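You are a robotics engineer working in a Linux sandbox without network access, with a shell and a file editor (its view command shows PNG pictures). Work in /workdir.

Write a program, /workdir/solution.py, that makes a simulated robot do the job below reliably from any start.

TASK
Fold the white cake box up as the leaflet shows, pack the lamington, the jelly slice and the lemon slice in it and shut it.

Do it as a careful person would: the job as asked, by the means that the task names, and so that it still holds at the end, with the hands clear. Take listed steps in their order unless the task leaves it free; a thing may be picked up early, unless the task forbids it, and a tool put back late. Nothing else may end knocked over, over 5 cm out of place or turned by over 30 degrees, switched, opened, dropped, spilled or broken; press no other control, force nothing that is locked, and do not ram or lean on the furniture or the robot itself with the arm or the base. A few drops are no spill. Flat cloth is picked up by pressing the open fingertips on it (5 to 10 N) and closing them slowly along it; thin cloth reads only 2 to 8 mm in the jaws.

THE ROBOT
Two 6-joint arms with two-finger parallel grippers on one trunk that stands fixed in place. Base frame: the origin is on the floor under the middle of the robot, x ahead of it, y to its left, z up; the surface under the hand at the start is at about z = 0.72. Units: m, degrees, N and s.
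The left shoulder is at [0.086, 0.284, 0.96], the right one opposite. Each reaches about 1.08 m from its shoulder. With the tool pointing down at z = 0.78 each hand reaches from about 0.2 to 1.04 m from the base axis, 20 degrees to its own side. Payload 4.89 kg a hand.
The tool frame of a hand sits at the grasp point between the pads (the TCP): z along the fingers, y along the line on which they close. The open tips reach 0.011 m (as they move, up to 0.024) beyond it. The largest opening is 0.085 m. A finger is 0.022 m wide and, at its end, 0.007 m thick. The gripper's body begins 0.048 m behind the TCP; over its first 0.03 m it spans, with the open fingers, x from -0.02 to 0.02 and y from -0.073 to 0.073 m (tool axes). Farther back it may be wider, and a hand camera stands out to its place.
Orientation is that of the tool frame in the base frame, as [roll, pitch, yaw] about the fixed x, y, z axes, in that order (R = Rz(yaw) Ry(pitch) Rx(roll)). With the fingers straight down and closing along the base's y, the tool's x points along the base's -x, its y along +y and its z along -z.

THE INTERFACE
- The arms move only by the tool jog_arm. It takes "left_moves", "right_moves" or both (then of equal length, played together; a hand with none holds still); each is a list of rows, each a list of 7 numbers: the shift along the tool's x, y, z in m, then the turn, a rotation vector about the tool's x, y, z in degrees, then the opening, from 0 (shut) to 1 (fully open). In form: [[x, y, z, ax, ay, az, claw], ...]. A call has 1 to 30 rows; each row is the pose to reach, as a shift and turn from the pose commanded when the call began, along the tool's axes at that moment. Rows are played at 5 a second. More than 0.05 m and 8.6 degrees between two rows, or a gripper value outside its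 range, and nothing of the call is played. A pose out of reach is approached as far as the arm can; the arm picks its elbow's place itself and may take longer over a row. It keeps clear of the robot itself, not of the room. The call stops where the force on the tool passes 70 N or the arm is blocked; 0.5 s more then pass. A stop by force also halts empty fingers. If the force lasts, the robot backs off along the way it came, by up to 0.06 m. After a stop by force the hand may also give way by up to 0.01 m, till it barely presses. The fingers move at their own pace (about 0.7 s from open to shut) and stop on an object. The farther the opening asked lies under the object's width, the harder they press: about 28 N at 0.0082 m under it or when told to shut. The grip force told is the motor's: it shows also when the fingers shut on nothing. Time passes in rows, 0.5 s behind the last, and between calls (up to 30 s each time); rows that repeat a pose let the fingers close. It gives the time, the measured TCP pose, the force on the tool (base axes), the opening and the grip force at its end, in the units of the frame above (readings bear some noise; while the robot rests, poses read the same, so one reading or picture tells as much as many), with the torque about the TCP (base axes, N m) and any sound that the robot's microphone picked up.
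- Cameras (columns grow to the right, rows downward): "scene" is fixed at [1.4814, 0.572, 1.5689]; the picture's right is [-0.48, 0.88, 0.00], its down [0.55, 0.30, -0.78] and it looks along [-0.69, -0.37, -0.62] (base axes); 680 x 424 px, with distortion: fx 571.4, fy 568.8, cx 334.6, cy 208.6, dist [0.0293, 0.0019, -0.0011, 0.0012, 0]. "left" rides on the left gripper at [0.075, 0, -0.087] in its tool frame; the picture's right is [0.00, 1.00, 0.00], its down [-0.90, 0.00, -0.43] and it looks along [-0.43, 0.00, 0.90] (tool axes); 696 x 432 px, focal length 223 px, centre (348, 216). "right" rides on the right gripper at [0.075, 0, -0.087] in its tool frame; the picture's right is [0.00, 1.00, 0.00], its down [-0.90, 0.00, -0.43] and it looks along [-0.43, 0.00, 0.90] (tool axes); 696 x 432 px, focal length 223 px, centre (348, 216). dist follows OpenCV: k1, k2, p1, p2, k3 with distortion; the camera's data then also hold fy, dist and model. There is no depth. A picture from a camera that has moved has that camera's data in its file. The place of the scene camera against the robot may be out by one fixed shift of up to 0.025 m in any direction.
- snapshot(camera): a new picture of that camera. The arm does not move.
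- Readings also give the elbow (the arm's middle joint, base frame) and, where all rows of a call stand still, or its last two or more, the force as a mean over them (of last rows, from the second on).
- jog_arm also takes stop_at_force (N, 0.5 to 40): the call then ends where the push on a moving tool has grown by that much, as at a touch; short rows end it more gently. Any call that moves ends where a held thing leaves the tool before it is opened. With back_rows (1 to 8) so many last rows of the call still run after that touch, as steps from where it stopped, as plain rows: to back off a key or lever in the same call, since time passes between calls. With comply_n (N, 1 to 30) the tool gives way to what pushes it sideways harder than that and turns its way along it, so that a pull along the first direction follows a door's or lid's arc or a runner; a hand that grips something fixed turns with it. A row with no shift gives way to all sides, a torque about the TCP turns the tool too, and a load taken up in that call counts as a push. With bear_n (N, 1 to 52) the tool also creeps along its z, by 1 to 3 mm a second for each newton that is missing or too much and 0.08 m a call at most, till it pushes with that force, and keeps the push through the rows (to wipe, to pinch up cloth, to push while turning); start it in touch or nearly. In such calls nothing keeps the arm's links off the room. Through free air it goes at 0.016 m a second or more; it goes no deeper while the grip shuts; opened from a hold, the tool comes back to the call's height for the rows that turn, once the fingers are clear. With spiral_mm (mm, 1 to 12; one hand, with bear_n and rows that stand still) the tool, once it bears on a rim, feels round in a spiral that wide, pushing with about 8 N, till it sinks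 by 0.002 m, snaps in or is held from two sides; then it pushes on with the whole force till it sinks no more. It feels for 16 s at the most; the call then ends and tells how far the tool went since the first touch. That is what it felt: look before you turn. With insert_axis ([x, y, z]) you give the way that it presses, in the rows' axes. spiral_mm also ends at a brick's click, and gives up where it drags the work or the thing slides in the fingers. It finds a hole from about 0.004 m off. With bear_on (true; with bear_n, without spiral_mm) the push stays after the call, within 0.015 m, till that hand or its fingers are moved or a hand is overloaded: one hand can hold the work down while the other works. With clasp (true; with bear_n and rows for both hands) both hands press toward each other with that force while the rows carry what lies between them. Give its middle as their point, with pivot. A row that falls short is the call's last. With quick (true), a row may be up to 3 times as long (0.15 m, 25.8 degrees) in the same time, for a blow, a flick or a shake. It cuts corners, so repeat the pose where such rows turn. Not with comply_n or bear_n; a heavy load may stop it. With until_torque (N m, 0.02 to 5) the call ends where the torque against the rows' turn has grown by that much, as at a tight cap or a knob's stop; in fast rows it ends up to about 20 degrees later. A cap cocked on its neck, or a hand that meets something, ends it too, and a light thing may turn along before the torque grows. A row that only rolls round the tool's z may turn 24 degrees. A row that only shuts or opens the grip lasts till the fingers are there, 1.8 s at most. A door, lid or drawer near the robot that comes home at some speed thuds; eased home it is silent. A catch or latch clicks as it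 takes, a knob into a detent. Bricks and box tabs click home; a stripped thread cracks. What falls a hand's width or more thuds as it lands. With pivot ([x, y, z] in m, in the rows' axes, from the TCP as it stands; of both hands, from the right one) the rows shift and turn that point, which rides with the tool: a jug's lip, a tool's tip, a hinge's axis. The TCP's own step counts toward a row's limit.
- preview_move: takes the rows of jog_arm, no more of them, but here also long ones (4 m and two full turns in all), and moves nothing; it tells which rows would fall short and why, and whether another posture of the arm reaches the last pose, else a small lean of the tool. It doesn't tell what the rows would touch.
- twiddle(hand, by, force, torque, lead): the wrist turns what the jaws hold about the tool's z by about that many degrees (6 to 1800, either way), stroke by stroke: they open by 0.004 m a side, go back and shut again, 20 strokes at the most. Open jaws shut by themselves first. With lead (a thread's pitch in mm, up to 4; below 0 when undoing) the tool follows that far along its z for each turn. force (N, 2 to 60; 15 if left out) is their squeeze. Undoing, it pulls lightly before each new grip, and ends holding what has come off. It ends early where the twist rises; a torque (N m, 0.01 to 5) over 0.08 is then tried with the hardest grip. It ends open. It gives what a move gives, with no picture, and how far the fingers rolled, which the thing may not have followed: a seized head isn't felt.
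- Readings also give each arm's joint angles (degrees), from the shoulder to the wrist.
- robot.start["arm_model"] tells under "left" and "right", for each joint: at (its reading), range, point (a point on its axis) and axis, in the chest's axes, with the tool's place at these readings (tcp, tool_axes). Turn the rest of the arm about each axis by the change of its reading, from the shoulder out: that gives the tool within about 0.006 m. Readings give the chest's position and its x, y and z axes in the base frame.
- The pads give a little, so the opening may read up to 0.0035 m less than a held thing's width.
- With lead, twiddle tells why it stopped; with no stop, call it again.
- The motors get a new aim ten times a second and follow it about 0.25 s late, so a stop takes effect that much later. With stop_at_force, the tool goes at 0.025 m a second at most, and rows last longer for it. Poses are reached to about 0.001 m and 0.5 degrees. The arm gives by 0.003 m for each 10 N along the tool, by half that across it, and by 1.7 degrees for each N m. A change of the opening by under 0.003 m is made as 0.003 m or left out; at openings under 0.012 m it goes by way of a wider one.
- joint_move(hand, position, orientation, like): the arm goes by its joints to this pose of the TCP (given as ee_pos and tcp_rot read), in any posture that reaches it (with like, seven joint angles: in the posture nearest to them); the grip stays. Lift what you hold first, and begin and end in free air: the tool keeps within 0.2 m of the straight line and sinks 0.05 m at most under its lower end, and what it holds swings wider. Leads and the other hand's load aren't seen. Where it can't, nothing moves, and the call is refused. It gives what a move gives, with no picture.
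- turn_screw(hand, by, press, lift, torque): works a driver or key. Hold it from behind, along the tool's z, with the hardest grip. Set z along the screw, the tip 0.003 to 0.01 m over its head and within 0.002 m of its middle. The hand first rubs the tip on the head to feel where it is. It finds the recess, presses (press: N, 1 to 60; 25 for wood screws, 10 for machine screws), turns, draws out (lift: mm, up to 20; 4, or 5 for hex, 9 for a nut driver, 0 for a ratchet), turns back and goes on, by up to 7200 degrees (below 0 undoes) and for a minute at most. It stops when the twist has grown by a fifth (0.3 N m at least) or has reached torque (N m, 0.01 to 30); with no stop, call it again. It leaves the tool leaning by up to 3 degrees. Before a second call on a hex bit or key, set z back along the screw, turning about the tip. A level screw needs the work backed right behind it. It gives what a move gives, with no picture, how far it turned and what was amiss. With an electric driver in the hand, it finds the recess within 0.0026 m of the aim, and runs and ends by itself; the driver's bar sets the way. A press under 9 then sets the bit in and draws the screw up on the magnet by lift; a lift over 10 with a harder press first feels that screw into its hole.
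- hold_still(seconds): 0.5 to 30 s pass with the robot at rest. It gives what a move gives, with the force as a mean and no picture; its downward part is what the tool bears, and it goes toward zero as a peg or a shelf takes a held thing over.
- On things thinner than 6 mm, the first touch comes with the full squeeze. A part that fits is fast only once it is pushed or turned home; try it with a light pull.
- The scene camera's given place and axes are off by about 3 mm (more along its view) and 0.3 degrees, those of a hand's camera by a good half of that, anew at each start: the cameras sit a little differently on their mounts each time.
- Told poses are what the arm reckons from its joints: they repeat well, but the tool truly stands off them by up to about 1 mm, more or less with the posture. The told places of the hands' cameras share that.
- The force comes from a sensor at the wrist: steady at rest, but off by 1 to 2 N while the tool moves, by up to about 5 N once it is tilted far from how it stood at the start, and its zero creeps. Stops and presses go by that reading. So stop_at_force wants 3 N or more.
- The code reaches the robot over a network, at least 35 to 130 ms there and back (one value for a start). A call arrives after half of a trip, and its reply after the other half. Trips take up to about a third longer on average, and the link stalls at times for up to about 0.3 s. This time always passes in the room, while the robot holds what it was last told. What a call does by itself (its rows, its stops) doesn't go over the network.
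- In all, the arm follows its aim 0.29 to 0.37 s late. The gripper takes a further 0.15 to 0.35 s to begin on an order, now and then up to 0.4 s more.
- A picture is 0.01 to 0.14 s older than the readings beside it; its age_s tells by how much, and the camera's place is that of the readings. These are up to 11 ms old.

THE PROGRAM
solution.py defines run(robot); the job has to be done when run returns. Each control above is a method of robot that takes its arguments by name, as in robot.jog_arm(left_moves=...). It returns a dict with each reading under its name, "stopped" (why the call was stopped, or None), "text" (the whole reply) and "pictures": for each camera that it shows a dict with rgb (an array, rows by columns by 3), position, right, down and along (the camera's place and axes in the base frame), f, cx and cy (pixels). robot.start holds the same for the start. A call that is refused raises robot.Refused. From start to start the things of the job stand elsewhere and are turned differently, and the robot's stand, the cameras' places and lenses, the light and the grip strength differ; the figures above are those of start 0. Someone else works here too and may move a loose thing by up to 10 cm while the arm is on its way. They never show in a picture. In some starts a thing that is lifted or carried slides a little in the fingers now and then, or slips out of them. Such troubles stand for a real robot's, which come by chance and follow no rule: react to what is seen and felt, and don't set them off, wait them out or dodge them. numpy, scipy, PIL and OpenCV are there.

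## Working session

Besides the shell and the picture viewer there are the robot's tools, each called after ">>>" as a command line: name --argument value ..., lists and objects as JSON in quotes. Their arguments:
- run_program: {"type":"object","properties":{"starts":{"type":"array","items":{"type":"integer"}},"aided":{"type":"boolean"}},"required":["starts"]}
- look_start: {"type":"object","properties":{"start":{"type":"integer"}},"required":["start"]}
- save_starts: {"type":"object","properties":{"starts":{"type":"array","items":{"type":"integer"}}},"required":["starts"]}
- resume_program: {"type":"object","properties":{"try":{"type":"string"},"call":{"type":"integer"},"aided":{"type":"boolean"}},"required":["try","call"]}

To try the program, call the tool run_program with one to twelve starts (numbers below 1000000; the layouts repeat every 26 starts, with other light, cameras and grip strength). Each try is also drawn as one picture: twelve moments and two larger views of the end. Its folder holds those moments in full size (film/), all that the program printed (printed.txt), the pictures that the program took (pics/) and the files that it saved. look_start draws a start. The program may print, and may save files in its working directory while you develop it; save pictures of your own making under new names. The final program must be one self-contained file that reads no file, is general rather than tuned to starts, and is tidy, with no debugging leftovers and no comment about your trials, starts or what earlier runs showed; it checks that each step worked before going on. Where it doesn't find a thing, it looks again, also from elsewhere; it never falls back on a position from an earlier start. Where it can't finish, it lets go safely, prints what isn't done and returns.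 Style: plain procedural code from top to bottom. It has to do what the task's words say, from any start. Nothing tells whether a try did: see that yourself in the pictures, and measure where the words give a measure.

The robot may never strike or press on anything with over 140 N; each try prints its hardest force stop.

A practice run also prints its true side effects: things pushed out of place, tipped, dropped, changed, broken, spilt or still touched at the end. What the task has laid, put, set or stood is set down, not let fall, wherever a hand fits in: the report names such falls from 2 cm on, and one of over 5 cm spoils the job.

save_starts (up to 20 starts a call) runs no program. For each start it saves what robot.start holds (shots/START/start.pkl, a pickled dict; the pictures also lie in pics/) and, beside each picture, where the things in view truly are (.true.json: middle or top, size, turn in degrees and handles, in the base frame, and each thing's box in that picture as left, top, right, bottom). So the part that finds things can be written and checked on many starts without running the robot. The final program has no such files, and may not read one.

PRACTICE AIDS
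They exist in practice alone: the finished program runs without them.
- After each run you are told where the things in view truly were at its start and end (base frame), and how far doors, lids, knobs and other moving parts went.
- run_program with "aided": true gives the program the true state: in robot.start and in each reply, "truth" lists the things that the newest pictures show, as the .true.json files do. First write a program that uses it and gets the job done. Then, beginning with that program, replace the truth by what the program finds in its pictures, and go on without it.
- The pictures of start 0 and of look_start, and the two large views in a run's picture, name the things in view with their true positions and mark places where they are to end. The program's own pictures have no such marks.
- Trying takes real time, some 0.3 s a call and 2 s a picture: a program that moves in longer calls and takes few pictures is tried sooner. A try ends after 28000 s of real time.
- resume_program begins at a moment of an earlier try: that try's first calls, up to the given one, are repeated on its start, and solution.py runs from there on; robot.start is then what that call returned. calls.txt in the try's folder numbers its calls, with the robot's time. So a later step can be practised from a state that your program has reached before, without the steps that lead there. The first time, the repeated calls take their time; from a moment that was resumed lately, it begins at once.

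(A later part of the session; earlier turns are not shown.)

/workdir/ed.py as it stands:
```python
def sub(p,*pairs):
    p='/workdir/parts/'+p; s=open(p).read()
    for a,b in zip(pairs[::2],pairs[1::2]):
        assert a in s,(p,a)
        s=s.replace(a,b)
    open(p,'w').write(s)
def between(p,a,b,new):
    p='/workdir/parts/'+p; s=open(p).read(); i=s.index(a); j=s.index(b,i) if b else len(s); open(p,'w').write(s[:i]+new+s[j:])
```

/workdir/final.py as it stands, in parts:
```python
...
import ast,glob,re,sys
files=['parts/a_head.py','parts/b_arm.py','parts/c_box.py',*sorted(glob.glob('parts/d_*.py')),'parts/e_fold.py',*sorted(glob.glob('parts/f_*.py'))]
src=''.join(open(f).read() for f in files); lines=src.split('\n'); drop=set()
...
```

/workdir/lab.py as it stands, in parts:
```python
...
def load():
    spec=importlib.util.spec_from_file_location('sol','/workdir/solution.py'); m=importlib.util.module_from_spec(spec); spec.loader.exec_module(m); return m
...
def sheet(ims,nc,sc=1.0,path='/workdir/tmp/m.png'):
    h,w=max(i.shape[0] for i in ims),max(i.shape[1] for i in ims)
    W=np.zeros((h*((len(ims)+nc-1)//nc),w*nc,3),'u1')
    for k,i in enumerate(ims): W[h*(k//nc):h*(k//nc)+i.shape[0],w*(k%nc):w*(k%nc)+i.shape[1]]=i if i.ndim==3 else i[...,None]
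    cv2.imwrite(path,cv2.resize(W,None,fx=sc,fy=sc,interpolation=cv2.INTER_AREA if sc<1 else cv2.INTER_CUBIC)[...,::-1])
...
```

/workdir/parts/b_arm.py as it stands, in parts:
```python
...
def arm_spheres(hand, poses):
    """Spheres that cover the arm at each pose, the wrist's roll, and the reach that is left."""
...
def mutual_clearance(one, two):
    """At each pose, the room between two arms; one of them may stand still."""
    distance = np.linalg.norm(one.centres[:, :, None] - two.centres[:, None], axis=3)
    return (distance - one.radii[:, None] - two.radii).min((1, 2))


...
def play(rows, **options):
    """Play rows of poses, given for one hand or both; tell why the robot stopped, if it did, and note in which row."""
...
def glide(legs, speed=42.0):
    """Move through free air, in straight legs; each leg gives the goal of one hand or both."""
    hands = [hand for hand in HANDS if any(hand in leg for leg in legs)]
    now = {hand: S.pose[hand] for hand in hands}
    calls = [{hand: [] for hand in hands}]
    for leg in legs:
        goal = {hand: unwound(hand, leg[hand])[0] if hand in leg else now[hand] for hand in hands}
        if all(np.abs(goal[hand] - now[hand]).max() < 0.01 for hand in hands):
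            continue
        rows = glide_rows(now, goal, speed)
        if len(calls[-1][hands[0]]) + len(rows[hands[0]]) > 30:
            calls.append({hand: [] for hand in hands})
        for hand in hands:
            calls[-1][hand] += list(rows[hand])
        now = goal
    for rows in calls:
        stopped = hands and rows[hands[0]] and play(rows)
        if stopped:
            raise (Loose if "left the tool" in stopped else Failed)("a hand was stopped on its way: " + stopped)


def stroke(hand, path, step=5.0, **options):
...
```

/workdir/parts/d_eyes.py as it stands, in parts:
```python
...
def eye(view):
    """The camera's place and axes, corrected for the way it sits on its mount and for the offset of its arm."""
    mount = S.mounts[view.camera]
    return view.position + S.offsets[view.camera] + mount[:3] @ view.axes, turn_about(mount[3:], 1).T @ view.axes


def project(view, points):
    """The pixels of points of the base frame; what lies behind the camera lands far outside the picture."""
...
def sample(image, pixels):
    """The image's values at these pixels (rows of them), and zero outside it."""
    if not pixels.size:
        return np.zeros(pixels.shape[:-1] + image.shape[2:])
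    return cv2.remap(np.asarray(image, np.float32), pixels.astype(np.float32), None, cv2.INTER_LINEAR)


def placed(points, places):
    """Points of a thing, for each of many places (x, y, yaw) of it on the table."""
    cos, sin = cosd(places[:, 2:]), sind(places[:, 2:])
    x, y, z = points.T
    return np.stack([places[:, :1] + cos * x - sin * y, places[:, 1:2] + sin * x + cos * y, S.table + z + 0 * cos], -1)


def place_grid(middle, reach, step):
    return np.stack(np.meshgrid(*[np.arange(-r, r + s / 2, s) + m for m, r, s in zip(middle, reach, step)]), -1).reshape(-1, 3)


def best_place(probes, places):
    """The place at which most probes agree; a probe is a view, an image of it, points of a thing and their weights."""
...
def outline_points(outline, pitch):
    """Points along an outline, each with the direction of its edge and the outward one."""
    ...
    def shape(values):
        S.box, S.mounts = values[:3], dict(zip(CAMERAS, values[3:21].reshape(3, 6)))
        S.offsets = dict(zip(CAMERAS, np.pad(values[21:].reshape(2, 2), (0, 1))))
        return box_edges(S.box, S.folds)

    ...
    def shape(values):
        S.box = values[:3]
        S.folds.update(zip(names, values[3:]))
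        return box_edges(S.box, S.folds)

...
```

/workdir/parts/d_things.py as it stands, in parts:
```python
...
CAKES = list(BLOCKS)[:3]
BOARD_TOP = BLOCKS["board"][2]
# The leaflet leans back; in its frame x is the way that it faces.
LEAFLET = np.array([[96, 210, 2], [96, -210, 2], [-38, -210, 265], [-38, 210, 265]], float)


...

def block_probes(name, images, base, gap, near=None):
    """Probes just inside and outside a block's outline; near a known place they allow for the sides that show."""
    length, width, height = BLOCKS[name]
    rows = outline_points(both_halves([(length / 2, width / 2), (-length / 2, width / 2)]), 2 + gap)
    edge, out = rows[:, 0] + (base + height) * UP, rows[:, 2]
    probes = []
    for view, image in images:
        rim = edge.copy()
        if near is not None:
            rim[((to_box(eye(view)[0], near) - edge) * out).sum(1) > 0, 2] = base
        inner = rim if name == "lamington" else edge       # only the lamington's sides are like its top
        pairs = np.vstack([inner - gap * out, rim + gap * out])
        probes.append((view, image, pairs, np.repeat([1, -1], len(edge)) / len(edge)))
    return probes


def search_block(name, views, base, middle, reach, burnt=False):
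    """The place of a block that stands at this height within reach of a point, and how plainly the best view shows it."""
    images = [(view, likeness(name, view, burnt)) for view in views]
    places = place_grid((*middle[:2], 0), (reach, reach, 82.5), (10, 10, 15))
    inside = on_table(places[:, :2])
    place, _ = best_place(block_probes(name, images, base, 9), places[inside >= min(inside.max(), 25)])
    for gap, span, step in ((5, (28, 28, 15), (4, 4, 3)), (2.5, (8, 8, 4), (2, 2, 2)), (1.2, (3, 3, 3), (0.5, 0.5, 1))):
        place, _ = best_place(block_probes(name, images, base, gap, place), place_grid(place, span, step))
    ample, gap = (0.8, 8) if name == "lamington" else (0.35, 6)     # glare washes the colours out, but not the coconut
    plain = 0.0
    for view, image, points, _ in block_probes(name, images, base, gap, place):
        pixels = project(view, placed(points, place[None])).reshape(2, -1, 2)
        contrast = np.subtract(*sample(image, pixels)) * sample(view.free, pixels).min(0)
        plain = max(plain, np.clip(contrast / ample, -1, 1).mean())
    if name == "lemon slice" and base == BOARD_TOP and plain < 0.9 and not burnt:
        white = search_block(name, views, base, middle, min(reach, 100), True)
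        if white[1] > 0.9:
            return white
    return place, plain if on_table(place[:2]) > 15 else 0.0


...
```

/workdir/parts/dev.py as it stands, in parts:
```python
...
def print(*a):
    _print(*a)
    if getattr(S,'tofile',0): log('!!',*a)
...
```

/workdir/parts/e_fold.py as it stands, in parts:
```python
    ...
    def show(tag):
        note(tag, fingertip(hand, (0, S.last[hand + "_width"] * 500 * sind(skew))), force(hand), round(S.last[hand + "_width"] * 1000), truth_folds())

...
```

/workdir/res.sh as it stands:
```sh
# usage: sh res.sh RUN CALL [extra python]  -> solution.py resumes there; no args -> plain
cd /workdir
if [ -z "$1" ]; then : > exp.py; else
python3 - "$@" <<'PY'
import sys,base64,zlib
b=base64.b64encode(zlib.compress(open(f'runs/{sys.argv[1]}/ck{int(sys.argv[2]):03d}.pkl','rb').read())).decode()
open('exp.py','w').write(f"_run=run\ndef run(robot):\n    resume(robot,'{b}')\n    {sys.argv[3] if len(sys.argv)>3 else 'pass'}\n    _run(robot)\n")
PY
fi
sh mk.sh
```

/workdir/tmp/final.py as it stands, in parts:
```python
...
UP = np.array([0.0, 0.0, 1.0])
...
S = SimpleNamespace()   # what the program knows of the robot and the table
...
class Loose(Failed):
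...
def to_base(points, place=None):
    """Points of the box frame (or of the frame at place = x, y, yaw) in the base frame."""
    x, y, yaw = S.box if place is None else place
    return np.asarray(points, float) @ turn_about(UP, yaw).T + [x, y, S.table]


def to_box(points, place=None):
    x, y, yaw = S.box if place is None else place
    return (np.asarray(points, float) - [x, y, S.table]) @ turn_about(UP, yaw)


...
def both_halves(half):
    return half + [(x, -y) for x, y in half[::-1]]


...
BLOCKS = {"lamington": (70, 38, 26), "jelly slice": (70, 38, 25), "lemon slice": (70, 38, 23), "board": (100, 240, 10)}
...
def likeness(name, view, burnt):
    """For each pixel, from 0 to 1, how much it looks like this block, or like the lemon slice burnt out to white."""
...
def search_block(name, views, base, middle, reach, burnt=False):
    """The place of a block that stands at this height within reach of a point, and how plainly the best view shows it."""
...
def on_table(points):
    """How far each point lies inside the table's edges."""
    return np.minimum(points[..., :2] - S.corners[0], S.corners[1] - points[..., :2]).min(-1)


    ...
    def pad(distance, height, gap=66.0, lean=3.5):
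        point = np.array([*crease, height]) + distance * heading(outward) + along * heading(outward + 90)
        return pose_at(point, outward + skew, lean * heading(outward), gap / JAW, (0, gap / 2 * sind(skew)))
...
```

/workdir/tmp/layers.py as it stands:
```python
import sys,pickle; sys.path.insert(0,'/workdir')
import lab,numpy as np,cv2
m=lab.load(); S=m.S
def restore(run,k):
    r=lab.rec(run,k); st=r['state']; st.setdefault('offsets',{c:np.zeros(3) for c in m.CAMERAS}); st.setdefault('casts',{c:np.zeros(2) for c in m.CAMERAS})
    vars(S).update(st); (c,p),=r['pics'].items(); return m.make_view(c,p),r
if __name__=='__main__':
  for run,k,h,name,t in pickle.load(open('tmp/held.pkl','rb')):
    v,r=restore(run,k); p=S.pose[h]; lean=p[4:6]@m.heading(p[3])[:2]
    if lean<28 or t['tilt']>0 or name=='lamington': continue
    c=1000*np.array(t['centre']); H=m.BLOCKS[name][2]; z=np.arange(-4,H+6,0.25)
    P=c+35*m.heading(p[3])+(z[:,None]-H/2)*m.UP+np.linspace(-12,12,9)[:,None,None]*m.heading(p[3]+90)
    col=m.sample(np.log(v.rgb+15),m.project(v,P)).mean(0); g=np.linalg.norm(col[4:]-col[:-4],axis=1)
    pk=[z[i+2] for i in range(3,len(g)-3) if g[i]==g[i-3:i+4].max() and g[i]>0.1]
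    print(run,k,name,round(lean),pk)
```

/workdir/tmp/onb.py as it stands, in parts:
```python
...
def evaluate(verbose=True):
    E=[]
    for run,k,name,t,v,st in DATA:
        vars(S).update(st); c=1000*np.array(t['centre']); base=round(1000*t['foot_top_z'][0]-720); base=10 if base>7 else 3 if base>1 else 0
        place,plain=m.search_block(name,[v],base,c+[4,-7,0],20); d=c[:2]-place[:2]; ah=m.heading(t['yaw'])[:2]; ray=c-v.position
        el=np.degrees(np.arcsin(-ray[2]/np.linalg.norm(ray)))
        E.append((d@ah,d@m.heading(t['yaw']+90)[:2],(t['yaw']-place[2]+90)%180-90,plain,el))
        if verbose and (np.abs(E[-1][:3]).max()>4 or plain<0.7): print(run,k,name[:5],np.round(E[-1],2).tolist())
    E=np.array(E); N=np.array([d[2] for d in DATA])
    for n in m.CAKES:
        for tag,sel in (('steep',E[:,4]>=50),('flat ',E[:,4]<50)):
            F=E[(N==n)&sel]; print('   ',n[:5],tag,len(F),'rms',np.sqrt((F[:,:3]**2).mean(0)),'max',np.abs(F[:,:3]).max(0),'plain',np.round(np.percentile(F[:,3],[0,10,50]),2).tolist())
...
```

```bash
cd /workdir && cat > tmp/sil.py <<'EOF'
import sys; sys.path.insert(0,'/workdir'); sys.path.insert(0,'/workdir/tmp')
import numpy as np, onb
from layers import m,S
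from types import SimpleNamespace
onb.DATA[:]=[d for d in onb.DATA if not (d[0]=='046_start55' and d[2]=='lemon slice')]
LOW={'lamington':(0,0),'jelly slice':(18,18),'lemon slice':(17,0),'board':(10,0)}
P=SimpleNamespace(stages=(0,0,0),plain=0)
old=m.block_probes
def sil(name,images,base,gap,near):
    length,width,height=m.BLOCKS[name]
    rows=m.outline_points(m.both_halves([(length/2,width/2),(-length/2,width/2)]),2+gap)
    edge,out=rows[:,0]+(base+height)*m.UP,rows[:,2]; res=[]
    for view,image in images:
        ray=edge-m.to_box(m.eye(view)[0],near); facing=(ray*out).sum(1,keepdims=True)<0
        inner,outer=(edge-facing*(height-low)*m.UP for low in LOW[name])
        step=np.cross(ray,rows[:,1]); step*=gap*np.sign((step*(out+np.where(facing,-1,1)*m.UP)).sum(1,keepdims=True))/np.linalg.norm(step,axis=1,keepdims=True)
        res.append((view,image,np.vstack([inner-step,outer+step]),np.repeat([1,-1],len(edge))/len(edge)))
    return res
def probes(name,images,base,gap,near=None):
    if near is not None and (gap in (5,2.5,1.2) and P.stages[(5,2.5,1.2).index(gap)] or gap in (8,6) and P.plain): return sil(name,images,base,gap,near)
    return old(name,images,base,gap,near)
m.block_probes=probes
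if __name__=='__main__':
  for a in sys.argv[1:]:
    o=dict(vars(P)); vars(P).update(eval(f'dict({a})')); print(a); onb.evaluate(len(sys.argv)<3); vars(P).update(o)
EOF
python3 tmp/sil.py "stages=(0,0,0)" "stages=(0,0,1)" "stages=(0,1,1)" "stages=(1,1,1)" "stages=(1,1,1),plain=1"
```

```text
stages=(0,0,0)
    lamin steep 34 rms [1.9 1.2 1.1] max [3.6 2.1 3.5] plain [0.55, 0.78, 1.0]
    lamin flat  10 rms [9.9 3.1 1. ] max [24.6  4.6  2.5] plain [0.57, 0.6, 0.67]
    jelly steep 37 rms [1.4 1.2 0.6] max [4.  2.8 1.5] plain [0.71, 0.89, 1.0]
    jelly flat  10 rms [4.4 0.8 0.5] max [9.  2.1 0.5] plain [0.99, 0.99, 1.0]
    lemon steep 29 rms [1.4 1.3 0.6] max [4.2 3.5 1.5] plain [1.0, 1.0, 1.0]
    lemon flat  3 rms [0.7 1.1 0.5] max [0.9 1.8 0.5] plain [1.0, 1.0, 1.0]
stages=(0,0,1)
    lamin steep 34 rms [1.9 1.2 1.1] max [3.6 2.4 3.5] plain [0.55, 0.79, 1.0]
    lamin flat  10 rms [10.   3.1  1. ] max [25.1  4.6  2.5] plain [0.57, 0.6, 0.67]
    jelly steep 37 rms [1.3 1.2 0.6] max [3.3 2.3 1.5] plain [0.71, 0.89, 1.0]
    jelly flat  10 rms [3.3 0.8 0.8] max [9.  1.3 1.5] plain [0.99, 0.99, 1.0]
    lemon steep 29 rms [1.1 1.3 0.5] max [2.9 3.5 0.5] plain [1.0, 1.0, 1.0]
    lemon flat  3 rms [0.9 1.2 0.5] max [1.5 1.9 0.5] plain [1.0, 1.0, 1.0]
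stages=(0,1,1)
    lamin steep 34 rms [1.9 1.2 1.1] max [3.6 2.4 3.5] plain [0.55, 0.79, 1.0]
    lamin flat  10 rms [9.7 3.1 0.8] max [25.1  4.6  1.5] plain [0.57, 0.6, 0.72]
    jelly steep 37 rms [1.3 1.2 0.6] max [3.3 2.3 1.5] plain [0.71, 0.89, 1.0]
    jelly flat  10 rms [1.  0.7 0.8] max [1.6 1.3 1.5] plain [0.99, 1.0, 1.0]
    lemon steep 29 rms [1.1 1.3 0.5] max [2.9 3.5 0.5] plain [1.0, 1.0, 1.0]
    lemon flat  3 rms [0.9 1.2 0.5] max [1.5 1.9 0.5] plain [1.0, 1.0, 1.0]
stages=(1,1,1)
    lamin steep 34 rms [1.9 1.2 1.1] max [3.6 2.4 3.5] plain [0.55, 0.78, 1.0]
    lamin flat  10 rms [9.9 3.1 1. ] max [25.1  4.6  2.5] plain [0.6, 0.6, 0.67]
    jelly steep 37 rms [1.3 1.2 0.6] max [3.3 2.3 1.5] plain [0.71, 0.89, 1.0]
    jelly flat  10 rms [1.  0.7 0.8] max [1.6 1.3 1.5] plain [0.99, 1.0, 1.0]
    lemon steep 29 rms [1.1 1.3 0.5] max [2.9 3.5 0.5] plain [1.0, 1.0, 1.0]
    lemon flat  3 rms [0.9 1.2 0.5] max [1.5 1.9 0.5] plain [1.0, 1.0, 1.0]
stages=(1,1,1),plain=1
    lamin steep 34 rms [1.9 1.2 1.1] max [3.6 2.4 3.5] plain [0.54, 0.77, 1.0]
    lamin flat  10 rms [9.9 3.1 1. ] max [25.1  4.6  2.5] plain [0.59, 0.75, 0.82]
    jelly steep 37 rms [1.3 1.2 0.6] max [3.3 2.3 1.5] plain [0.71, 0.88, 1.0]
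    jelly flat  10 rms [1.  0.7 0.8] max [1.6 1.3 1.5] plain [0.99, 1.0, 1.0]
    lemon steep 29 rms [1.1 1.3 0.5] max [2.9 3.5 0.5] plain [0.98, 1.0, 1.0]
    lemon flat  3 rms [0.9 1.2 0.5] max [1.5 1.9 0.5] plain [1.0, 1.0, 1.0]
```

```bash
cd /workdir && cat > tmp/sil2.py <<'EOF'
import sys; sys.path.insert(0,'/workdir'); sys.path.insert(0,'/workdir/tmp')
import sil,onb,lab,numpy as np,cv2
from layers import m,S
sil.P.stages=(1,1,1); sil.P.plain=1; ims=[]
for run,k,name,t,v,st in onb.DATA:
    if name!='lamington': continue
    vars(S).update(st); c=1000*np.array(t['centre']); ray=c-v.position; el=np.degrees(np.arcsin(-ray[2]/np.linalg.norm(ray)))
    if el>50: continue
    base=round(1000*t['foot_top_z'][0]-720); base=10 if base>7 else 3 if base>1 else 0
    place,plain=m.search_block(name,[v],base,c+[4,-7,0],20); print(run,k,el,base,plain,c[:2]-place[:2])
    px=m.project(v,c[None])[0].astype(int)
    for im in (v.rgb.astype(np.uint8),np.repeat((255*m.likeness(name,v,False)).astype(np.uint8)[...,None],3,2)):
        o=np.maximum(px-50,0); im=cv2.resize(np.ascontiguousarray(im[o[1]:o[1]+100,o[0]:o[0]+100]),None,fx=3,fy=3,interpolation=cv2.INTER_CUBIC)
        im=np.pad(im,((0,300-im.shape[0]),(0,300-im.shape[1]),(0,0)))
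        for pl,col in (([*c[:2],t['yaw']],(0,255,0)),(place,(255,0,0))):
            for h in (base,base+26):
                q=(m.project(v,m.to_base([[35,19,h],[-35,19,h],[-35,-19,h],[35,-19,h]],pl))-o+0.5)*3
                cv2.polylines(im,[q.astype(np.int32)],True,col,1)
        ims.append(im)
lab.sheet(ims,4,1.0)
EOF
python3 tmp/sil2.py; grep -n "def sheet" -A8 lab.py
```

```text
045_start40 65 46.43220489202223 10 1.0 [-3.   0.5]
045_start50 65 28.662361813552277 10 1.0 [-1.5 -2. ]
046_start48 74 45.64688494617589 10 0.59291506 [24.5 -5.5]
046_start55 72 29.12952442574297 10 0.79550177 [10.5 -2.5]
046_start55 76 28.769239182556483 10 0.76867193 [ 0.5 -4.5]
046_start55 80 28.60006750951693 10 0.7943557 [11.5 -2.5]
046_start55 84 28.579101269772618 10 0.84775054 [11.5 -2.5]
046_start72 89 47.36581095290161 10 0.7910478 [-4.5  0.5]
056_start133 63 28.709758051944743 10 1.0 [0.5 0. ]
056_start133 66 49.722303021984494 3 0.8500136 [1.5 1. ]
12:def sheet(ims,nc,sc=1.0,path='/workdir/tmp/m.png'):
13-    h,w=max(i.shape[0] for i in ims),max(i.shape[1] for i in ims)
14-    W=np.zeros((h*((len(ims)+nc-1)//nc),w*nc,3),'u1')
15-    for k,i in enumerate(ims): W[h*(k//nc):h*(k//nc)+i.shape[0],w*(k%nc):w*(k%nc)+i.shape[1]]=i if i.ndim==3 else i[...,None]
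16-    cv2.imwrite(path,cv2.resize(W,None,fx=sc,fy=sc,interpolation=cv2.INTER_AREA if sc<1 else cv2.INTER_CUBIC)[...,::-1])
17-STARTS=[0,1,3,4,7,8,9,11,13,15,21,22]
18-def setup(m,n):
19-    S=m.S; m.read_arm_model(pickle.load(open(f'/workdir/shots/{n%26}/start.pkl','rb')))
20-    S.table=720.0; S.folds={}; S.obstacles={}; S.mounts={c:np.zeros(6) for c in m.CAMERAS}; S.T={}; S.fresh=set()
```

View /workdir/tmp/m.png

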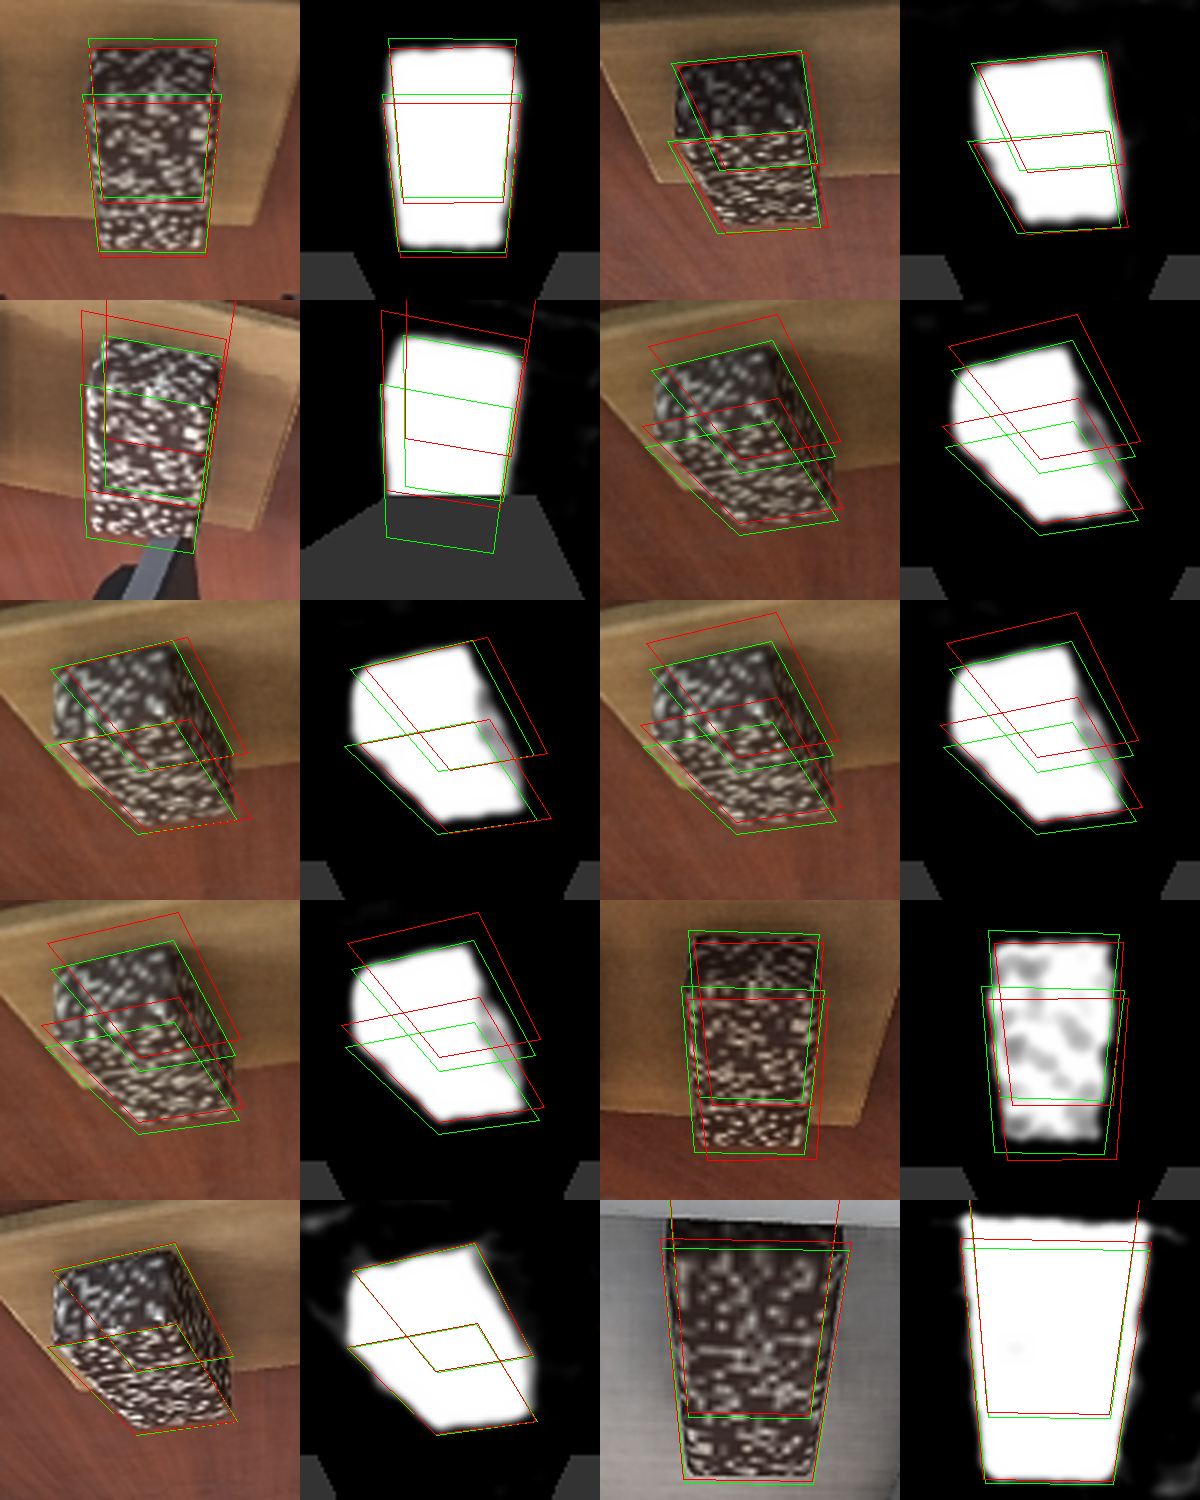

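```bash
cd /workdir && cat > tmp/sil3.py <<'EOF'
import sys; sys.path.insert(0,'/workdir'); sys.path.insert(0,'/workdir/tmp')
import sil,onb,lab,numpy as np,cv2
from layers import m,S
from types import SimpleNamespace
P=SimpleNamespace(gaps=((5,),(2.5,),(1.2,)))
def search_block(name, views, base, middle, reach, burnt=False):
    images = [(view, m.likeness(name, view, burnt)) for view in views]
    places = m.place_grid((*middle[:2], 0), (reach, reach, 82.5), (10, 10, 15))
    inside = m.on_table(places[:, :2])
    place, _ = m.best_place(sil.old(name, images, base, 9), places[inside >= min(inside.max(), 25)])
    for gaps, (span, step) in zip(P.gaps,(((28, 28, 15), (4, 4, 3)), ((8, 8, 4), (2, 2, 2)), ((3, 3, 3), (0.5, 0.5, 1)))):
        place, _ = m.best_place(sum((sil.sil(name, images, base, gap, place) for gap in gaps),[]), m.place_grid(place, span, step))
    ample, gap = (0.8, 8) if name == "lamington" else (0.35, 6)
    plain = 0.0
    for view, image, points, _ in sil.sil(name, images, base, gap, place):
        pixels = m.project(view, m.placed(points, place[None])).reshape(2, -1, 2)
        contrast = np.subtract(*m.sample(image, pixels)) * m.sample(view.free, pixels).min(0)
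        plain = max(plain, np.clip(contrast / ample, -1, 1).mean())
    return place,plain
m.search_block=search_block
for a in sys.argv[1:]:
    o=dict(vars(P)); vars(P).update(eval(f'dict({a})')); print(a); onb.evaluate(len(sys.argv)<3); vars(P).update(o)
EOF
python3 tmp/sil3.py "gaps=((5,),(5,2.5),(5,2.5,1.2))" "gaps=((5,),(4,2.5),(2.5,1.2))" "gaps=((5,),(3.5,),(2.5,))" "gaps=((5,),(4,),(3,))" "gaps=((6,),(6,4,2),(6,4,2))" | grep -v "lemon flat"
```

```text
gaps=((5,),(5,2.5),(5,2.5,1.2))
    lamin steep 34 rms [1.7 1.1 0.7] max [3.8 2.2 1.5] plain [0.54, 0.79, 1.0]
    lamin flat  10 rms [7.9 2.6 2.2] max [24.7  4.3  5.5] plain [0.6, 0.74, 0.84]
    jelly steep 37 rms [1.3 1.1 0.5] max [3.5 2.3 0.5] plain [0.71, 0.88, 1.0]
    jelly flat  10 rms [1.2 0.6 0.7] max [2.5 1.1 1.5] plain [1.0, 1.0, 1.0]
    lemon steep 29 rms [1.1 1.1 0.5] max [2.8 2.5 0.5] plain [1.0, 1.0, 1.0]
gaps=((5,),(4,2.5),(2.5,1.2))
    lamin steep 34 rms [1.8 1.1 0.8] max [3.8 2.1 2.5] plain [0.54, 0.79, 1.0]
    lamin flat  10 rms [8.8 3.1 1.3] max [27.3  4.6  3.5] plain [0.56, 0.71, 0.8]
    jelly steep 37 rms [1.3 1.1 0.5] max [3.3 2.3 0.5] plain [0.71, 0.88, 1.0]
    jelly flat  10 rms [1.  0.5 0.7] max [1.6 1.1 1.5] plain [0.99, 1.0, 1.0]
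    lemon steep 29 rms [1.8 1.1 0.5] max [8.3 2.5 0.5] plain [0.99, 1.0, 1.0]
gaps=((5,),(3.5,),(2.5,))
    lamin steep 34 rms [1.7 1.1 0.7] max [4.5 2.6 1.5] plain [0.53, 0.8, 1.0]
    lamin flat  10 rms [9.2 2.9 1.3] max [27.7  4.4  3.5] plain [0.55, 0.74, 0.83]
    jelly steep 37 rms [1.5 1.1 0.8] max [3.6 2.3 1.5] plain [0.71, 0.88, 1.0]
    jelly flat  10 rms [2.2 0.4 0.7] max [4.  0.8 1.5] plain [1.0, 1.0, 1.0]
    lemon steep 29 rms [1.6 1.  0.6] max [6.4 2.6 1.5] plain [1.0, 1.0, 1.0]
gaps=((5,),(4,),(3,))
    lamin steep 34 rms [1.7 1.1 0.9] max [4.5 2.4 3.5] plain [0.51, 0.81, 1.0]
    lamin flat  10 rms [8.8 2.5 1.4] max [27.2  4.1  3.5] plain [0.56, 0.76, 0.85]
    jelly steep 37 rms [1.7 1.1 1.3] max [4.2 2.3 3.5] plain [0.71, 0.88, 1.0]
    jelly flat  10 rms [2.6 0.6 0.7] max [4.5 1.  1.5] plain [0.99, 1.0, 1.0]
    lemon steep 29 rms [1.6 1.  0.6] max [5.4 2.5 1.5] plain [1.0, 1.0, 1.0]
gaps=((6,),(6,4,2),(6,4,2))
    lamin steep 34 rms [1.8 1.1 1. ] max [4.5 2.4 2.5] plain [0.55, 0.8, 1.0]
    lamin flat  10 rms [7.4 1.2 2.5] max [22.6  2.   4.5] plain [0.6, 0.83, 0.91]
    jelly steep 37 rms [1.4 1.1 0.9] max [3.8 2.3 3.5] plain [0.71, 0.9, 1.0]
    jelly flat  10 rms [2.  0.5 0.5] max [3.5 1.1 0.5] plain [1.0, 1.0, 1.0]
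    lemon steep 29 rms [1.2 1.  0.6] max [3.7 2.5 1.5] plain [1.0, 1.0, 1.0]
```

```bash
cd /workdir && tail -60 runs/056_start133/log.txt | cut -c1-260; python3 tmp/ef3.py "oth=1,extra=0.3,g=2" "oth=0,extra=0.3,g=2" "oth=0.5,extra=0.3,g=2"
```

```text
886 jelly slice -7 right slot [  29.   34. -720.] lean 48 skew 10
890   see#73 jelly slice [1033.   -23.     3.5] base 10 score 1.00 err [ 6.   1.  -0.5] z [0.73, 0.755] tilt 0
906   grip 34.7 [1.4, 0.8, 0.6, 1.3, 1.1]
915   grip 36.0 [1.2, 0.9, 1.2, 0.4, 0.6]
923   grip 35.3 [0.7, 0.6, 0.2, 0.7, 0.3]
931   grip 34.7 [1.1, 0.9, 1.1, 1.4, 0.9]
944   grip 34.4 [1.7, 0.5, 0.8, 0.8, 0.8]
944   see#75 lr   0.93/275 err(0.5,-1.3,-0.4) WT=84/80
956   set down None [-2.2 -3.4  0.9] 0.0
961   see#76 jelly slice [542.3 -47.7 -60.5] base 3.0 score 1.00 err [ 0.7 -0.3 -0.5] z [0.723, 0.748] tilt 0
961 CHECKPOINT cakes 438
961 jelly slice 12 left slot [ -36.   24. -720.] lean -6 skew 0
968   see#77 jelly slice [542.8 -48.7 -61.5] base 3.0 score 1.00 err [0.2 0.7 0.5] z [0.723, 0.748] tilt 0
982   grip 37.3 [0.1, 0.1, 0.1, 0.1, 0.2]
990   grip 36.4 [0.0, 0.1, 0.1, 0.0, 0.0]
998   grip 35.6 [0.2, 0.8, 0.8, 0.8, 0.8]
1006   grip 33.7 [2.1, 1.2, 1.8, 2.2, 1.9]
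1017   grip 33.7 [2.1, 1.9, 1.4, 1.5, 1.7]
1017   see#79 lr   0.95/233 err(2.0,-0.4,-0.2) WT=84/81
1024   set down None [-0.1  0.9 -0.5] 0.0
1029   see#80 jelly slice [587.5  -3.2  28.5] base 3.0 score 1.00 err [-0.5  0.2  0.5] z [0.723, 0.748] tilt 0
1029 CHECKPOINT cakes 485
1029 lemon slice -13 left slot [  34.   34. -720.] lean -30 skew -40
1036   see#81 lemon slice [1023.    55.5    8.5] base 10 score 1.00 err [-0.   0.5  0.5] z [0.73, 0.753] tilt 0
1065   grip 35.6 [1.9, 1.6, 1.4, 1.4, 1.6]
   >> ['stopped in row 8 (left hand): the held thing left the tool; the commanded pose is now the measured one']
1072   grip 35.6 [1.5, 1.1, 1.5, 1.5, 1.5]
1087   grip 35.6 [1.4, 2.4, 2.0, 1.5, 1.2]
1087   see#83 lr   0.88/311 err(1.5,0.5,0.1) WT=84/81
1098   set down stopped in row 22 (left hand): the force on the tool changed by as much as was asked; the commanded pose now lies on the row's line, as far along as the tool got [-0.4  1.4  0.9] 19.3
!! lemon slice: the cake did not get down
1104   grip 35.6 [1.7, 1.7, 1.9, 1.7, 1.8]
   >> ['left hand out of reach, approached as far as the arm can: row 5 (row 5: joint 3 at its end (1 is at the shoulder); short by 0.003 m and 0.0 degrees)']
!! cakes: a hand was stopped on its way: out of reach
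1129   see#84 l   0.93/191 err(1.2,-1.6,0.0) WT=84/81
1129 CHECKPOINT cakes 539
1129 lemon slice -13 left slot [  34.   34. -720.] lean -30 skew -40
1139   see#85 lemon slice [1026.5  145.5   56.5] base 0 score 0.00 err [-505.5 -175.5   62.5] z [0.723, 0.775] tilt 26
1155   see#88 board [1030.5  -19.     6.5] base 0 score 1.00
1155   see#88 lemon slice [939.  134.5 -37.5] base 0 score 0.00 err [-418.  -164.5  -23.5] z [0.723, 0.775] tilt 26
1160   see#90 lemon slice [ 905.   -62.5 -104.5] base 0 score 0.00 err [-384.    32.5   43.5] z [0.723, 0.775] tilt 26
1160   see#90 lemon slice [213.5 325.5 -58.5] base 0 score 0.00 err [ 307.5 -355.5   -2.5] z [0.723, 0.775] tilt 26
1165   see#92 lemon slice [ 905.   -62.5 -104.5] base 0 score 0.00 err [-384.    32.5   43.5] z [0.723, 0.775] tilt 26
1165   see#92 lemon slice [503.5 -40.5 -23.5] base 3.0 score 0.95 err [ 17.5  10.5 -37.5] z [0.723, 0.775] tilt 26
1165 better place cakes [ 543.9   -0.4 -151.3] 0 of 2 26 None
!! cakes: the hands have no room
1182   see#93 l   0.93/192 err(1.1,-1.8,0.0) WT=84/81
1182 CHECKPOINT cakes 558
1182 better place cakes [ 543.8   -0.6 -151.3] 0 of 2 26 None
!! cakes: the hands have no room
1199   see#94 l   0.93/192 err(1.0,-1.6,0.0) WT=84/81
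1199 CHECKPOINT cakes 562
1199 better place cakes [ 543.7   -0.5 -151.3] 0 of 2 26 None
!! cakes: the hands have no room
1215   see#95 l   0.93/191 err(1.3,-1.6,0.1) WT=84/81
1215 CHECKPOINT cakes 565
1215 better place cakes [ 544.    -0.4 -151.4] 0 of 2 26 None
!! cakes: the hands have no room
1231   see#96 l   0.92/192 err(1.0,-1.8,0.0) WT=84/81
!! Stopped: cakes did not come right. Not done: cakes, lid.
83
{'g': 2, 'prior': 0.004, 'own': 1, 'oth': 1, 'extra': 0.3, 'low': 1}
    lamin mean [0.3 1.7] rms [1.5 2.2] max [3.5 4.8] score [0.64, 0.74, 0.91]
    jelly mean [-0.3  0.7] rms [1.5 1.3] max [4.1 2.6] score [0.47, 0.51, 0.89]
    lemon mean [-0.3  1.4] rms [1.4 2.3] max [4.4 6.8] score [0.79, 0.88, 1.1]
{'g': 2, 'prior': 0.004, 'own': 1, 'oth': 0, 'extra': 0.3, 'low': 1}
    lamin mean [0.6 2.3] rms [2.4 3.1] max [5.4 6.3] score [0.41, 0.54, 0.69]
    jelly mean [-0.4  1.1] rms [2. 2.] max [6.  6.4] score [0.37, 0.48, 0.65]
    lemon mean [-0.1  1.2] rms [3.1 2.7] max [11.9  8. ] score [0.48, 0.54, 0.81]
{'g': 2, 'prior': 0.004, 'own': 1, 'oth': 0.5, 'extra': 0.3, 'low': 1}
    lamin mean [0.3 1.9] rms [1.7 2.4] max [3.5 4.8] score [0.52, 0.63, 0.77]
    jelly mean [-0.3  0.9] rms [1.7 1.7] max [4.1 6.4] score [0.46, 0.49, 0.77]
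    lemon mean [0.2 1.5] rms [2.7 2.6] max [11.9  8. ] score [0.64, 0.73, 0.95]
```

```bash
cd /workdir && python3 - <<'EOF'
import sys; sys.path.insert(0,'tmp')
from layers import m,S,restore
import numpy as np,pickle
v,r=restore('056_start133',83)
p=S.pose['left']; print(p, r['last']['left_joint angles'], S.arm['left'])
for z in (50,80,100,120,150,200,250):
    q=p.copy(); q[2]=720+z; a=m.arm_spheres('left',q); print(z,a.spare,a.roll)
st=pickle.load(open('shots/3/start.pkl','rb')); print(st['arm_model']['left']['range'], st['arm_model']['left']['at'])
EOF
grep -n "out of reach" runs/05[1-6]*/log.txt runs/04[3-9]*/log.txt 2>/dev/null | cut -c1-240 | head -20; sed -n '520,530p' runs/056_start133/calls.txt | cut -c1-200
```

```text
runs/056_start133/log.txt:180:   >> ['left hand out of reach, approached as far as the arm can: row 5 (row 5: joint 3 at its end (1 is at the shoulder); short by 0.003 m and 0.0 degrees)']
runs/056_start133/log.txt:181:!! cakes: a hand was stopped on its way: out of reach
520 1087.3 s hold_still
521 1087.3 s snapshot
522 1087.5 s snapshot
523 1088.5 s jog_arm
524 1093.5 s jog_arm
525 1098.5 s jog_arm
526 1099.6 s hold_still
527 1100.7 s hold_still
528 1101.7 s hold_still
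529 1102.8 s hold_still
530 1103.9 s hold_stillTraceback (most recent call last):
  File "<stdin>", line 5, in <module>
KeyError: 'last'
```

```bash
cd /workdir && python3 - <<'EOF'
import sys; sys.path.insert(0,'tmp')
from layers import m,S,restore
import numpy as np,pickle
v,r=restore('056_start133',83)
p=S.pose['left']; print(p, r.keys(), S.arm['left'])
for z in (50,80,100,120,150,200,250):
    q=p.copy(); q[2]=720+z; a=m.arm_spheres('left',q); print(z,a.spare,a.roll)
st=pickle.load(open('shots/3/start.pkl','rb')); print(st['arm_model']['left']['range'], st['arm_model']['left']['at'])
EOF
sed -n '520,540p' runs/056_start133/calls.txt | cut -c1-200
```

```text
[533.5 -50.5 940.  118.9  14.5 -26.3   0.4] dict_keys(['tag', 'time', 'pics', 'truth', 'T', 'state']) namespace(base=array([ 60.1, 420.1, 960. ]), offsets=array([   0., -138., -138.,   -7.,   -7., -134., -134.]), neck=np.float64(99.96956400596804), tool=np.float64(242.0802743248752), upper=np.float64(424.9614780636675), fore=np.float64(391.9735005086638))
50 [129.2] [-20.8]
80 [125.7] [-20.8]
100 [122.6] [-20.8]
120 [119.] [-20.8]
150 [112.5] [-20.8]
200 [99.1] [-20.8]
250 [82.4] [-20.8]
[[-170.0, 170.0], [-95.0, 112.0], [0.0, 0.0], [2.0, 164.0], [-66.0, 273.0], [-170.0, 170.0], [-175.0, 175.0]] [5.13, 9.2, 0.0, 102.64, 111.86, 89.98, 5.14]
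520 1087.3 s hold_still
521 1087.3 s snapshot
522 1087.5 s snapshot
523 1088.5 s jog_arm
524 1093.5 s jog_arm
525 1098.5 s jog_arm
526 1099.6 s hold_still
527 1100.7 s hold_still
528 1101.7 s hold_still
529 1102.8 s hold_still
530 1103.9 s hold_still
531 1107.0 s jog_arm
532 1110.9 s jog_arm
533 1114.5 s jog_arm
534 1116.3 s jog_arm
535 1118.2 s jog_arm
536 1120.0 s jog_arm
537 1125.1 s jog_arm
538 1128.7 s jog_arm
539 1128.8 s snapshot
540 1130.2 s jog_arm
```

```bash
cd /workdir && python3 - <<'EOF'
import sys; sys.path.insert(0,'tmp')
from layers import m,S,restore
import numpy as np,pickle
v,r=restore('056_start133',83)
p=S.pose['left']; print(S.pose['right'])
for z in (50,80,100,120,150,200,250):
    q=p.copy(); q[2]=720+z; a=m.arm_spheres('left',q); print(z,m.mutual_clearance(a,m.arm_spheres('right',S.pose['right'])))
EOF
grep -l "out of reach" runs/*/log.txt runs/*/printed.txt 2>/dev/null | head -20
```

```text
[ 520.  -330.  1050.   180.     0.     0.     0.5]
50 [101.8]
80 [89.6]
100 [82.2]
120 [76.7]
150 [70.3]
200 [71.2]
250 [83.2]
runs/056_start133/log.txt
runs/032_start0/printed.txt
runs/035_start0/printed.txt
runs/039_start4/printed.txt
runs/044_start34/printed.txt
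runs/044_start38/printed.txt
runs/044_start59/printed.txt
runs/044_start63/printed.txt
runs/056_start133/printed.txt
```

```bash
cd /workdir && grep -h -A1 "out of reach" runs/032_start0/printed.txt runs/035_start0/printed.txt runs/039_start4/printed.txt runs/044_start*/printed.txt | cut -c1-230 | head -30
```

```text
   >> ['right hand out of reach, approached as far as the arm can: row 2 (row 2: joint 3 at its end (1 is at the shoulder); short by 0.003 m and 3.0 degrees)']
584   tuck [ 0.6 -0.6  1.6] 37 box(25.5,-0.4,0.1) BW=90 flap=135 LBE=90? LW=92 lid=54 RBE=88? RW=91
   >> ['right hand out of reach, approached as far as the arm can: row 1 (row 1: joint 3 at its end (1 is at the shoulder); short by 0.004 m and 2.0 degrees)']
585   tuck [ 0.5 -0.2  2.2] 34 box(25.3,-0.8,-0.1) BW=90 flap=139 LBE=90? LW=92 lid=55 RBE=88? RW=91
   >> ['right hand out of reach, approached as far as the arm can: row 1 (row 1: joint 3 at its end (1 is at the shoulder); short by 0.004 m and 1.0 degrees)']
587   tuck [ 1.1 -1.2  3.3] 33 box(24.9,-1.9,-0.1) BW=89 flap=141 LBE=90? LW=92 lid=56 RBE=88? RW=91
--
   >> ['right hand out of reach, approached as far as the arm can: row 4 (row 4: joint 3 at its end (1 is at the shoulder); short by 0.006 m and 0.0 degrees)']
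   >> ['right hand out of reach, approached as far as the arm can: row 2 (row 2: joint 3 at its end (1 is at the shoulder); short by 0.011 m and 1.0 degrees)']
Traceback (most recent call last):
--
   >> ["right hand out of reach, approached as far as the arm can: row 1 (row 1: the arm would meet the robot's body; short by 0.005 m and 0.0 degrees)"]
back wall: a hand was stopped at work: out of reach
696   see#76 r back wall  0.84/231 own 1.00/80 lead 54 = 0 err(1.7,0.2,0.1) BW=0/-0
--
   >> ["right hand out of reach, approached as far as the arm can: row 1 (row 1: the arm would meet the robot's body; short by 0.006 m and 0.0 degrees)"]
back wall: a hand was stopped at work: out of reach
724   see#80 r back wall  0.82/231 own 1.00/80 lead 53 = 0 err(1.9,0.2,0.1) BW=0/0
--
   >> ["right hand out of reach, approached as far as the arm can: row 4 (row 4: the arm would meet the robot's body; short by 0.011 m and 0.0 degrees)"]
back wall: a hand was stopped at work: out of reach
753   see#84 r back wall  0.83/229 own 1.00/80 lead 53 = 0 err(1.8,0.1,0.2) BW=0/-0
--
   >> ["right hand out of reach, approached as far as the arm can: row 4 (row 4: the arm would meet the robot's body; short by 0.007 m and 0.0 degrees)"]
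back wall: a hand was stopped at work: out of reach
781   see#88 r back wall  0.83/229 own 1.00/80 lead 52 = 0 err(2.1,0.4,0.0) BW=0/-0
--
   >> ['right hand out of reach, approached as far as the arm can: row 6 (row 6: the arm would meet the other arm; short by 0.007 m and 2.0 degrees)']
left wing: a hand was stopped on its way: out of reach
582     own 1.00/19 lead 12.7 = 93
```

```bash
cd /workdir && cp -r parts tmp/parts_v4a && python3 - <<'EOF'
from ed import *
# silhouettes
between('d_things.py','def block_probes(','def search_block(','''def block_probes(name, images, base, gap, near=None):
    """Probes just inside and outside a block's outline; near a known place they allow for the sides that show."""
    length, width, height = BLOCKS[name]
    rows = outline_points(both_halves([(length / 2, width / 2), (-length / 2, width / 2)]), 2 + gap)
    edge, out = rows[:, 0] + (base + height) * UP, rows[:, 2]
    probes = []
    for view, image in images:
        inner, outer, step = edge, edge, out
        if near is not None:
            rays = edge - to_box(eye(view)[0], near)
            facing = (rays * out).sum(1, keepdims=True) < 0
            inner, outer = (edge - facing * depth * UP for depth in LAYERS[name])
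            step = np.cross(rays, rows[:, 1])
            step *= np.sign((step * np.where(facing, out - UP, out + UP)).sum(1, keepdims=True))
            step /= np.linalg.norm(step, axis=1, keepdims=True)
        probes.append((view, image, np.vstack([inner - gap * step, outer + gap * step]), np.repeat([1, -1], len(edge)) / len(edge)))
    return probes


''')
sub('d_things.py','''BOARD_TOP = BLOCKS["board"][2]
''','''BOARD_TOP = BLOCKS["board"][2]
# Down to which depth the sides of a block look like its top, and from which depth on they look unlike it.
LAYERS = {"lamington": (26, 26), "jelly slice": (7, 7), "lemon slice": (6, 23), "board": (0, 10)}
''','''    for gap, span, step in ((5, (28, 28, 15), (4, 4, 3)), (2.5, (8, 8, 4), (2, 2, 2)), (1.2, (3, 3, 3), (0.5, 0.5, 1))):
        place, _ = best_place(block_probes(name, images, base, gap, place), place_grid(place, span, step))
''','''    probes = []
    for gap, span, step in ((5, (28, 28, 15), (4, 4, 3)), (2.5, (8, 8, 4), (2, 2, 2)), (1.2, (3, 3, 3), (0.5, 0.5, 1))):
        probes += block_probes(name, images, base, gap, place)
        place, _ = best_place(probes, place_grid(place, span, step))
''')
# free-air tolerance
sub('b_arm.py','''        stopped = hands and rows[hands[0]] and play(rows)
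        if stopped:
''','''        stopped = hands and rows[hands[0]] and play(rows)
        if stopped == "out of reach" and all(np.linalg.norm((S.pose[hand] - rows[hand][-1])[:3]) < 8 for hand in hands):
            continue
        if stopped:
''')
EOF
sh res.sh; python3 tmp/onb.py | tail -7; grep -n "def let_go" -A14 parts/*.py; grep -n "def dwell" -A6 parts/*.py;  cat tmp/svreg.py | head -40; ls tmp/sv_*.pkl | wc -l
```

```text
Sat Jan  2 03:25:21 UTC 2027
046_start72 92 lamin [-1.77, 0.33, -0.5, 0.54, 57.77]
    lamin steep 34 rms [1.7 1.1 0.6] max [3.8 2.4 1.5] plain [0.54, 0.79, 1.0]
    lamin flat  10 rms [7.9 2.6 2.3] max [24.7  4.3  5.5] plain [0.6, 0.74, 0.84]
    jelly steep 37 rms [1.3 1.1 0.5] max [3.5 2.3 0.5] plain [0.71, 0.88, 1.0]
    jelly flat  10 rms [1.2 0.6 0.7] max [2.5 1.1 1.5] plain [1.0, 1.0, 1.0]
    lemon steep 30 rms [1.1 1.  0.5] max [2.8 2.5 0.5] plain [1.0, 1.0, 1.0]
    lemon flat  16 rms [11.9 76.5 66.3] max [13.2 84.9 73.5] plain [0.0, 0.0, 0.0]
parts/e_fold.py:87:def let_go():
parts/e_fold.py-88-    """Lift the holding hand off the card."""
parts/e_fold.py-89-    if S.holding:
parts/e_fold.py-90-        hand, S.holding = S.holding, None
parts/e_fold.py-91-        stroke(hand, [S.pose[hand] + [0, 0, rise, 0, 0, 0, 0] for rise in (10, 16, 30)], step=8.0)
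parts/e_fold.py-92-        S.pose[hand] = measured_pose(hand)
parts/e_fold.py-93-
parts/e_fold.py-94-
parts/e_fold.py-95-def set_up(name, push):
parts/e_fold.py-96-    """Bring the hands to the job on a panel, with one of them holding the box down; give the other and its style."""
parts/e_fold.py-97-    for _ in range(4):
parts/e_fold.py-98-        choice, planned = make_room(name), S.box
parts/e_fold.py-99-        note(name, "choice", round(choice.score), choice.worker, choice.style, "hold", to_box(choice.hold[:3]).round(), (choice.hold[3] - S.box[2]).round(), choice.hold[4:6].round())
parts/e_fold.py-100-        travel({choice.holder: raised(choice.hold, 105), choice.worker: raised(choice.start, S.over)})
parts/e_fold.py-101-        if not see_box(HANDS):
parts/e_fold.py:120:def dwell(seconds):
parts/e_fold.py-121-    S.last = S.robot.hold_still(seconds=seconds)
parts/e_fold.py-122-    trace()
parts/e_fold.py-123-
parts/e_fold.py-124-
parts/e_fold.py-125-# ---------------------------------------------------------------- raising a flat panel
parts/e_fold.py-126-
import sys,glob,pickle; sys.path.insert(0,'/workdir'); sys.path.insert(0,'/workdir/tmp')
import lab,world,numpy as np,cv2
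from multiprocessing import Pool
np.set_printoptions(precision=1,suppress=True)
def views(m,f,change=None):
    S=m.S; d=pickle.load(open(f,'rb')); n=int(f.split('start')[1][:-4]); world.load_world(m,n%26); true=dict(S.blocks); S.carrier=None; S.obstacles={}
    S.box,S.mounts=d['box'],d['mounts']; S.casts={c:np.zeros(2) for c in m.CAMERAS}; V=[]
    for c,p,pose in d['got']:
        S.pose=pose
        if change: p=dict(p,rgb=change(p['rgb']))
        V.append(m.make_view(c,p))
    if hasattr(m,'learn_casts'): m.learn_casts(V)
    return V,true
def change(rgb):
    x=rgb.astype('f4')*np.array(GAIN,'f4')
    if BLUR: x=cv2.GaussianBlur(x,(0,0),BLUR)
    return x.clip(0,255).astype('u1')
def one(f):
    m=lab.load(); S=m.S; V,true=views(m,f,change); S.corners=m.find_table(V)
    board,plain=m.search_block('board',V,0,(750,0),450); out=[plain]; err=[]
    for n in m.CAKES:
        p,sc=m.search_block(n,V,10,board,220); t=true[n][0]; out.append(sc); err.append(np.hypot(*(t-p)[:2]))
    return f[7:-4],np.array(out),np.array(err),S.corners.ravel()
GAIN=eval(sys.argv[1]) if len(sys.argv)>1 and __name__=='__main__' else (1,1,1); BLUR=float(sys.argv[2]) if len(sys.argv)>2 and __name__=='__main__' else 0
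if __name__=='__main__':
    fs=sorted(glob.glob('tmp/sv_*.pkl'))[::int(sys.argv[3]) if len(sys.argv)>3 else 1]
    R=Pool(2).map(one,fs); A=np.array([r[1] for r in R]); E=np.array([r[2] for r in R])
    print('score min/10/50',np.percentile(A,[0,10,50],axis=0).round(2).T.tolist()); print('err 50/90/max',np.percentile(E,[50,90,100],axis=0).round(1).T.tolist())
    for r in R:
        if r[1].min()<0.78 or r[2].max()>7: print('  ',r[0],r[1].round(2).tolist(),r[2])
    pickle.dump(R,open('tmp/svreg_last.pkl','wb'))
46
```

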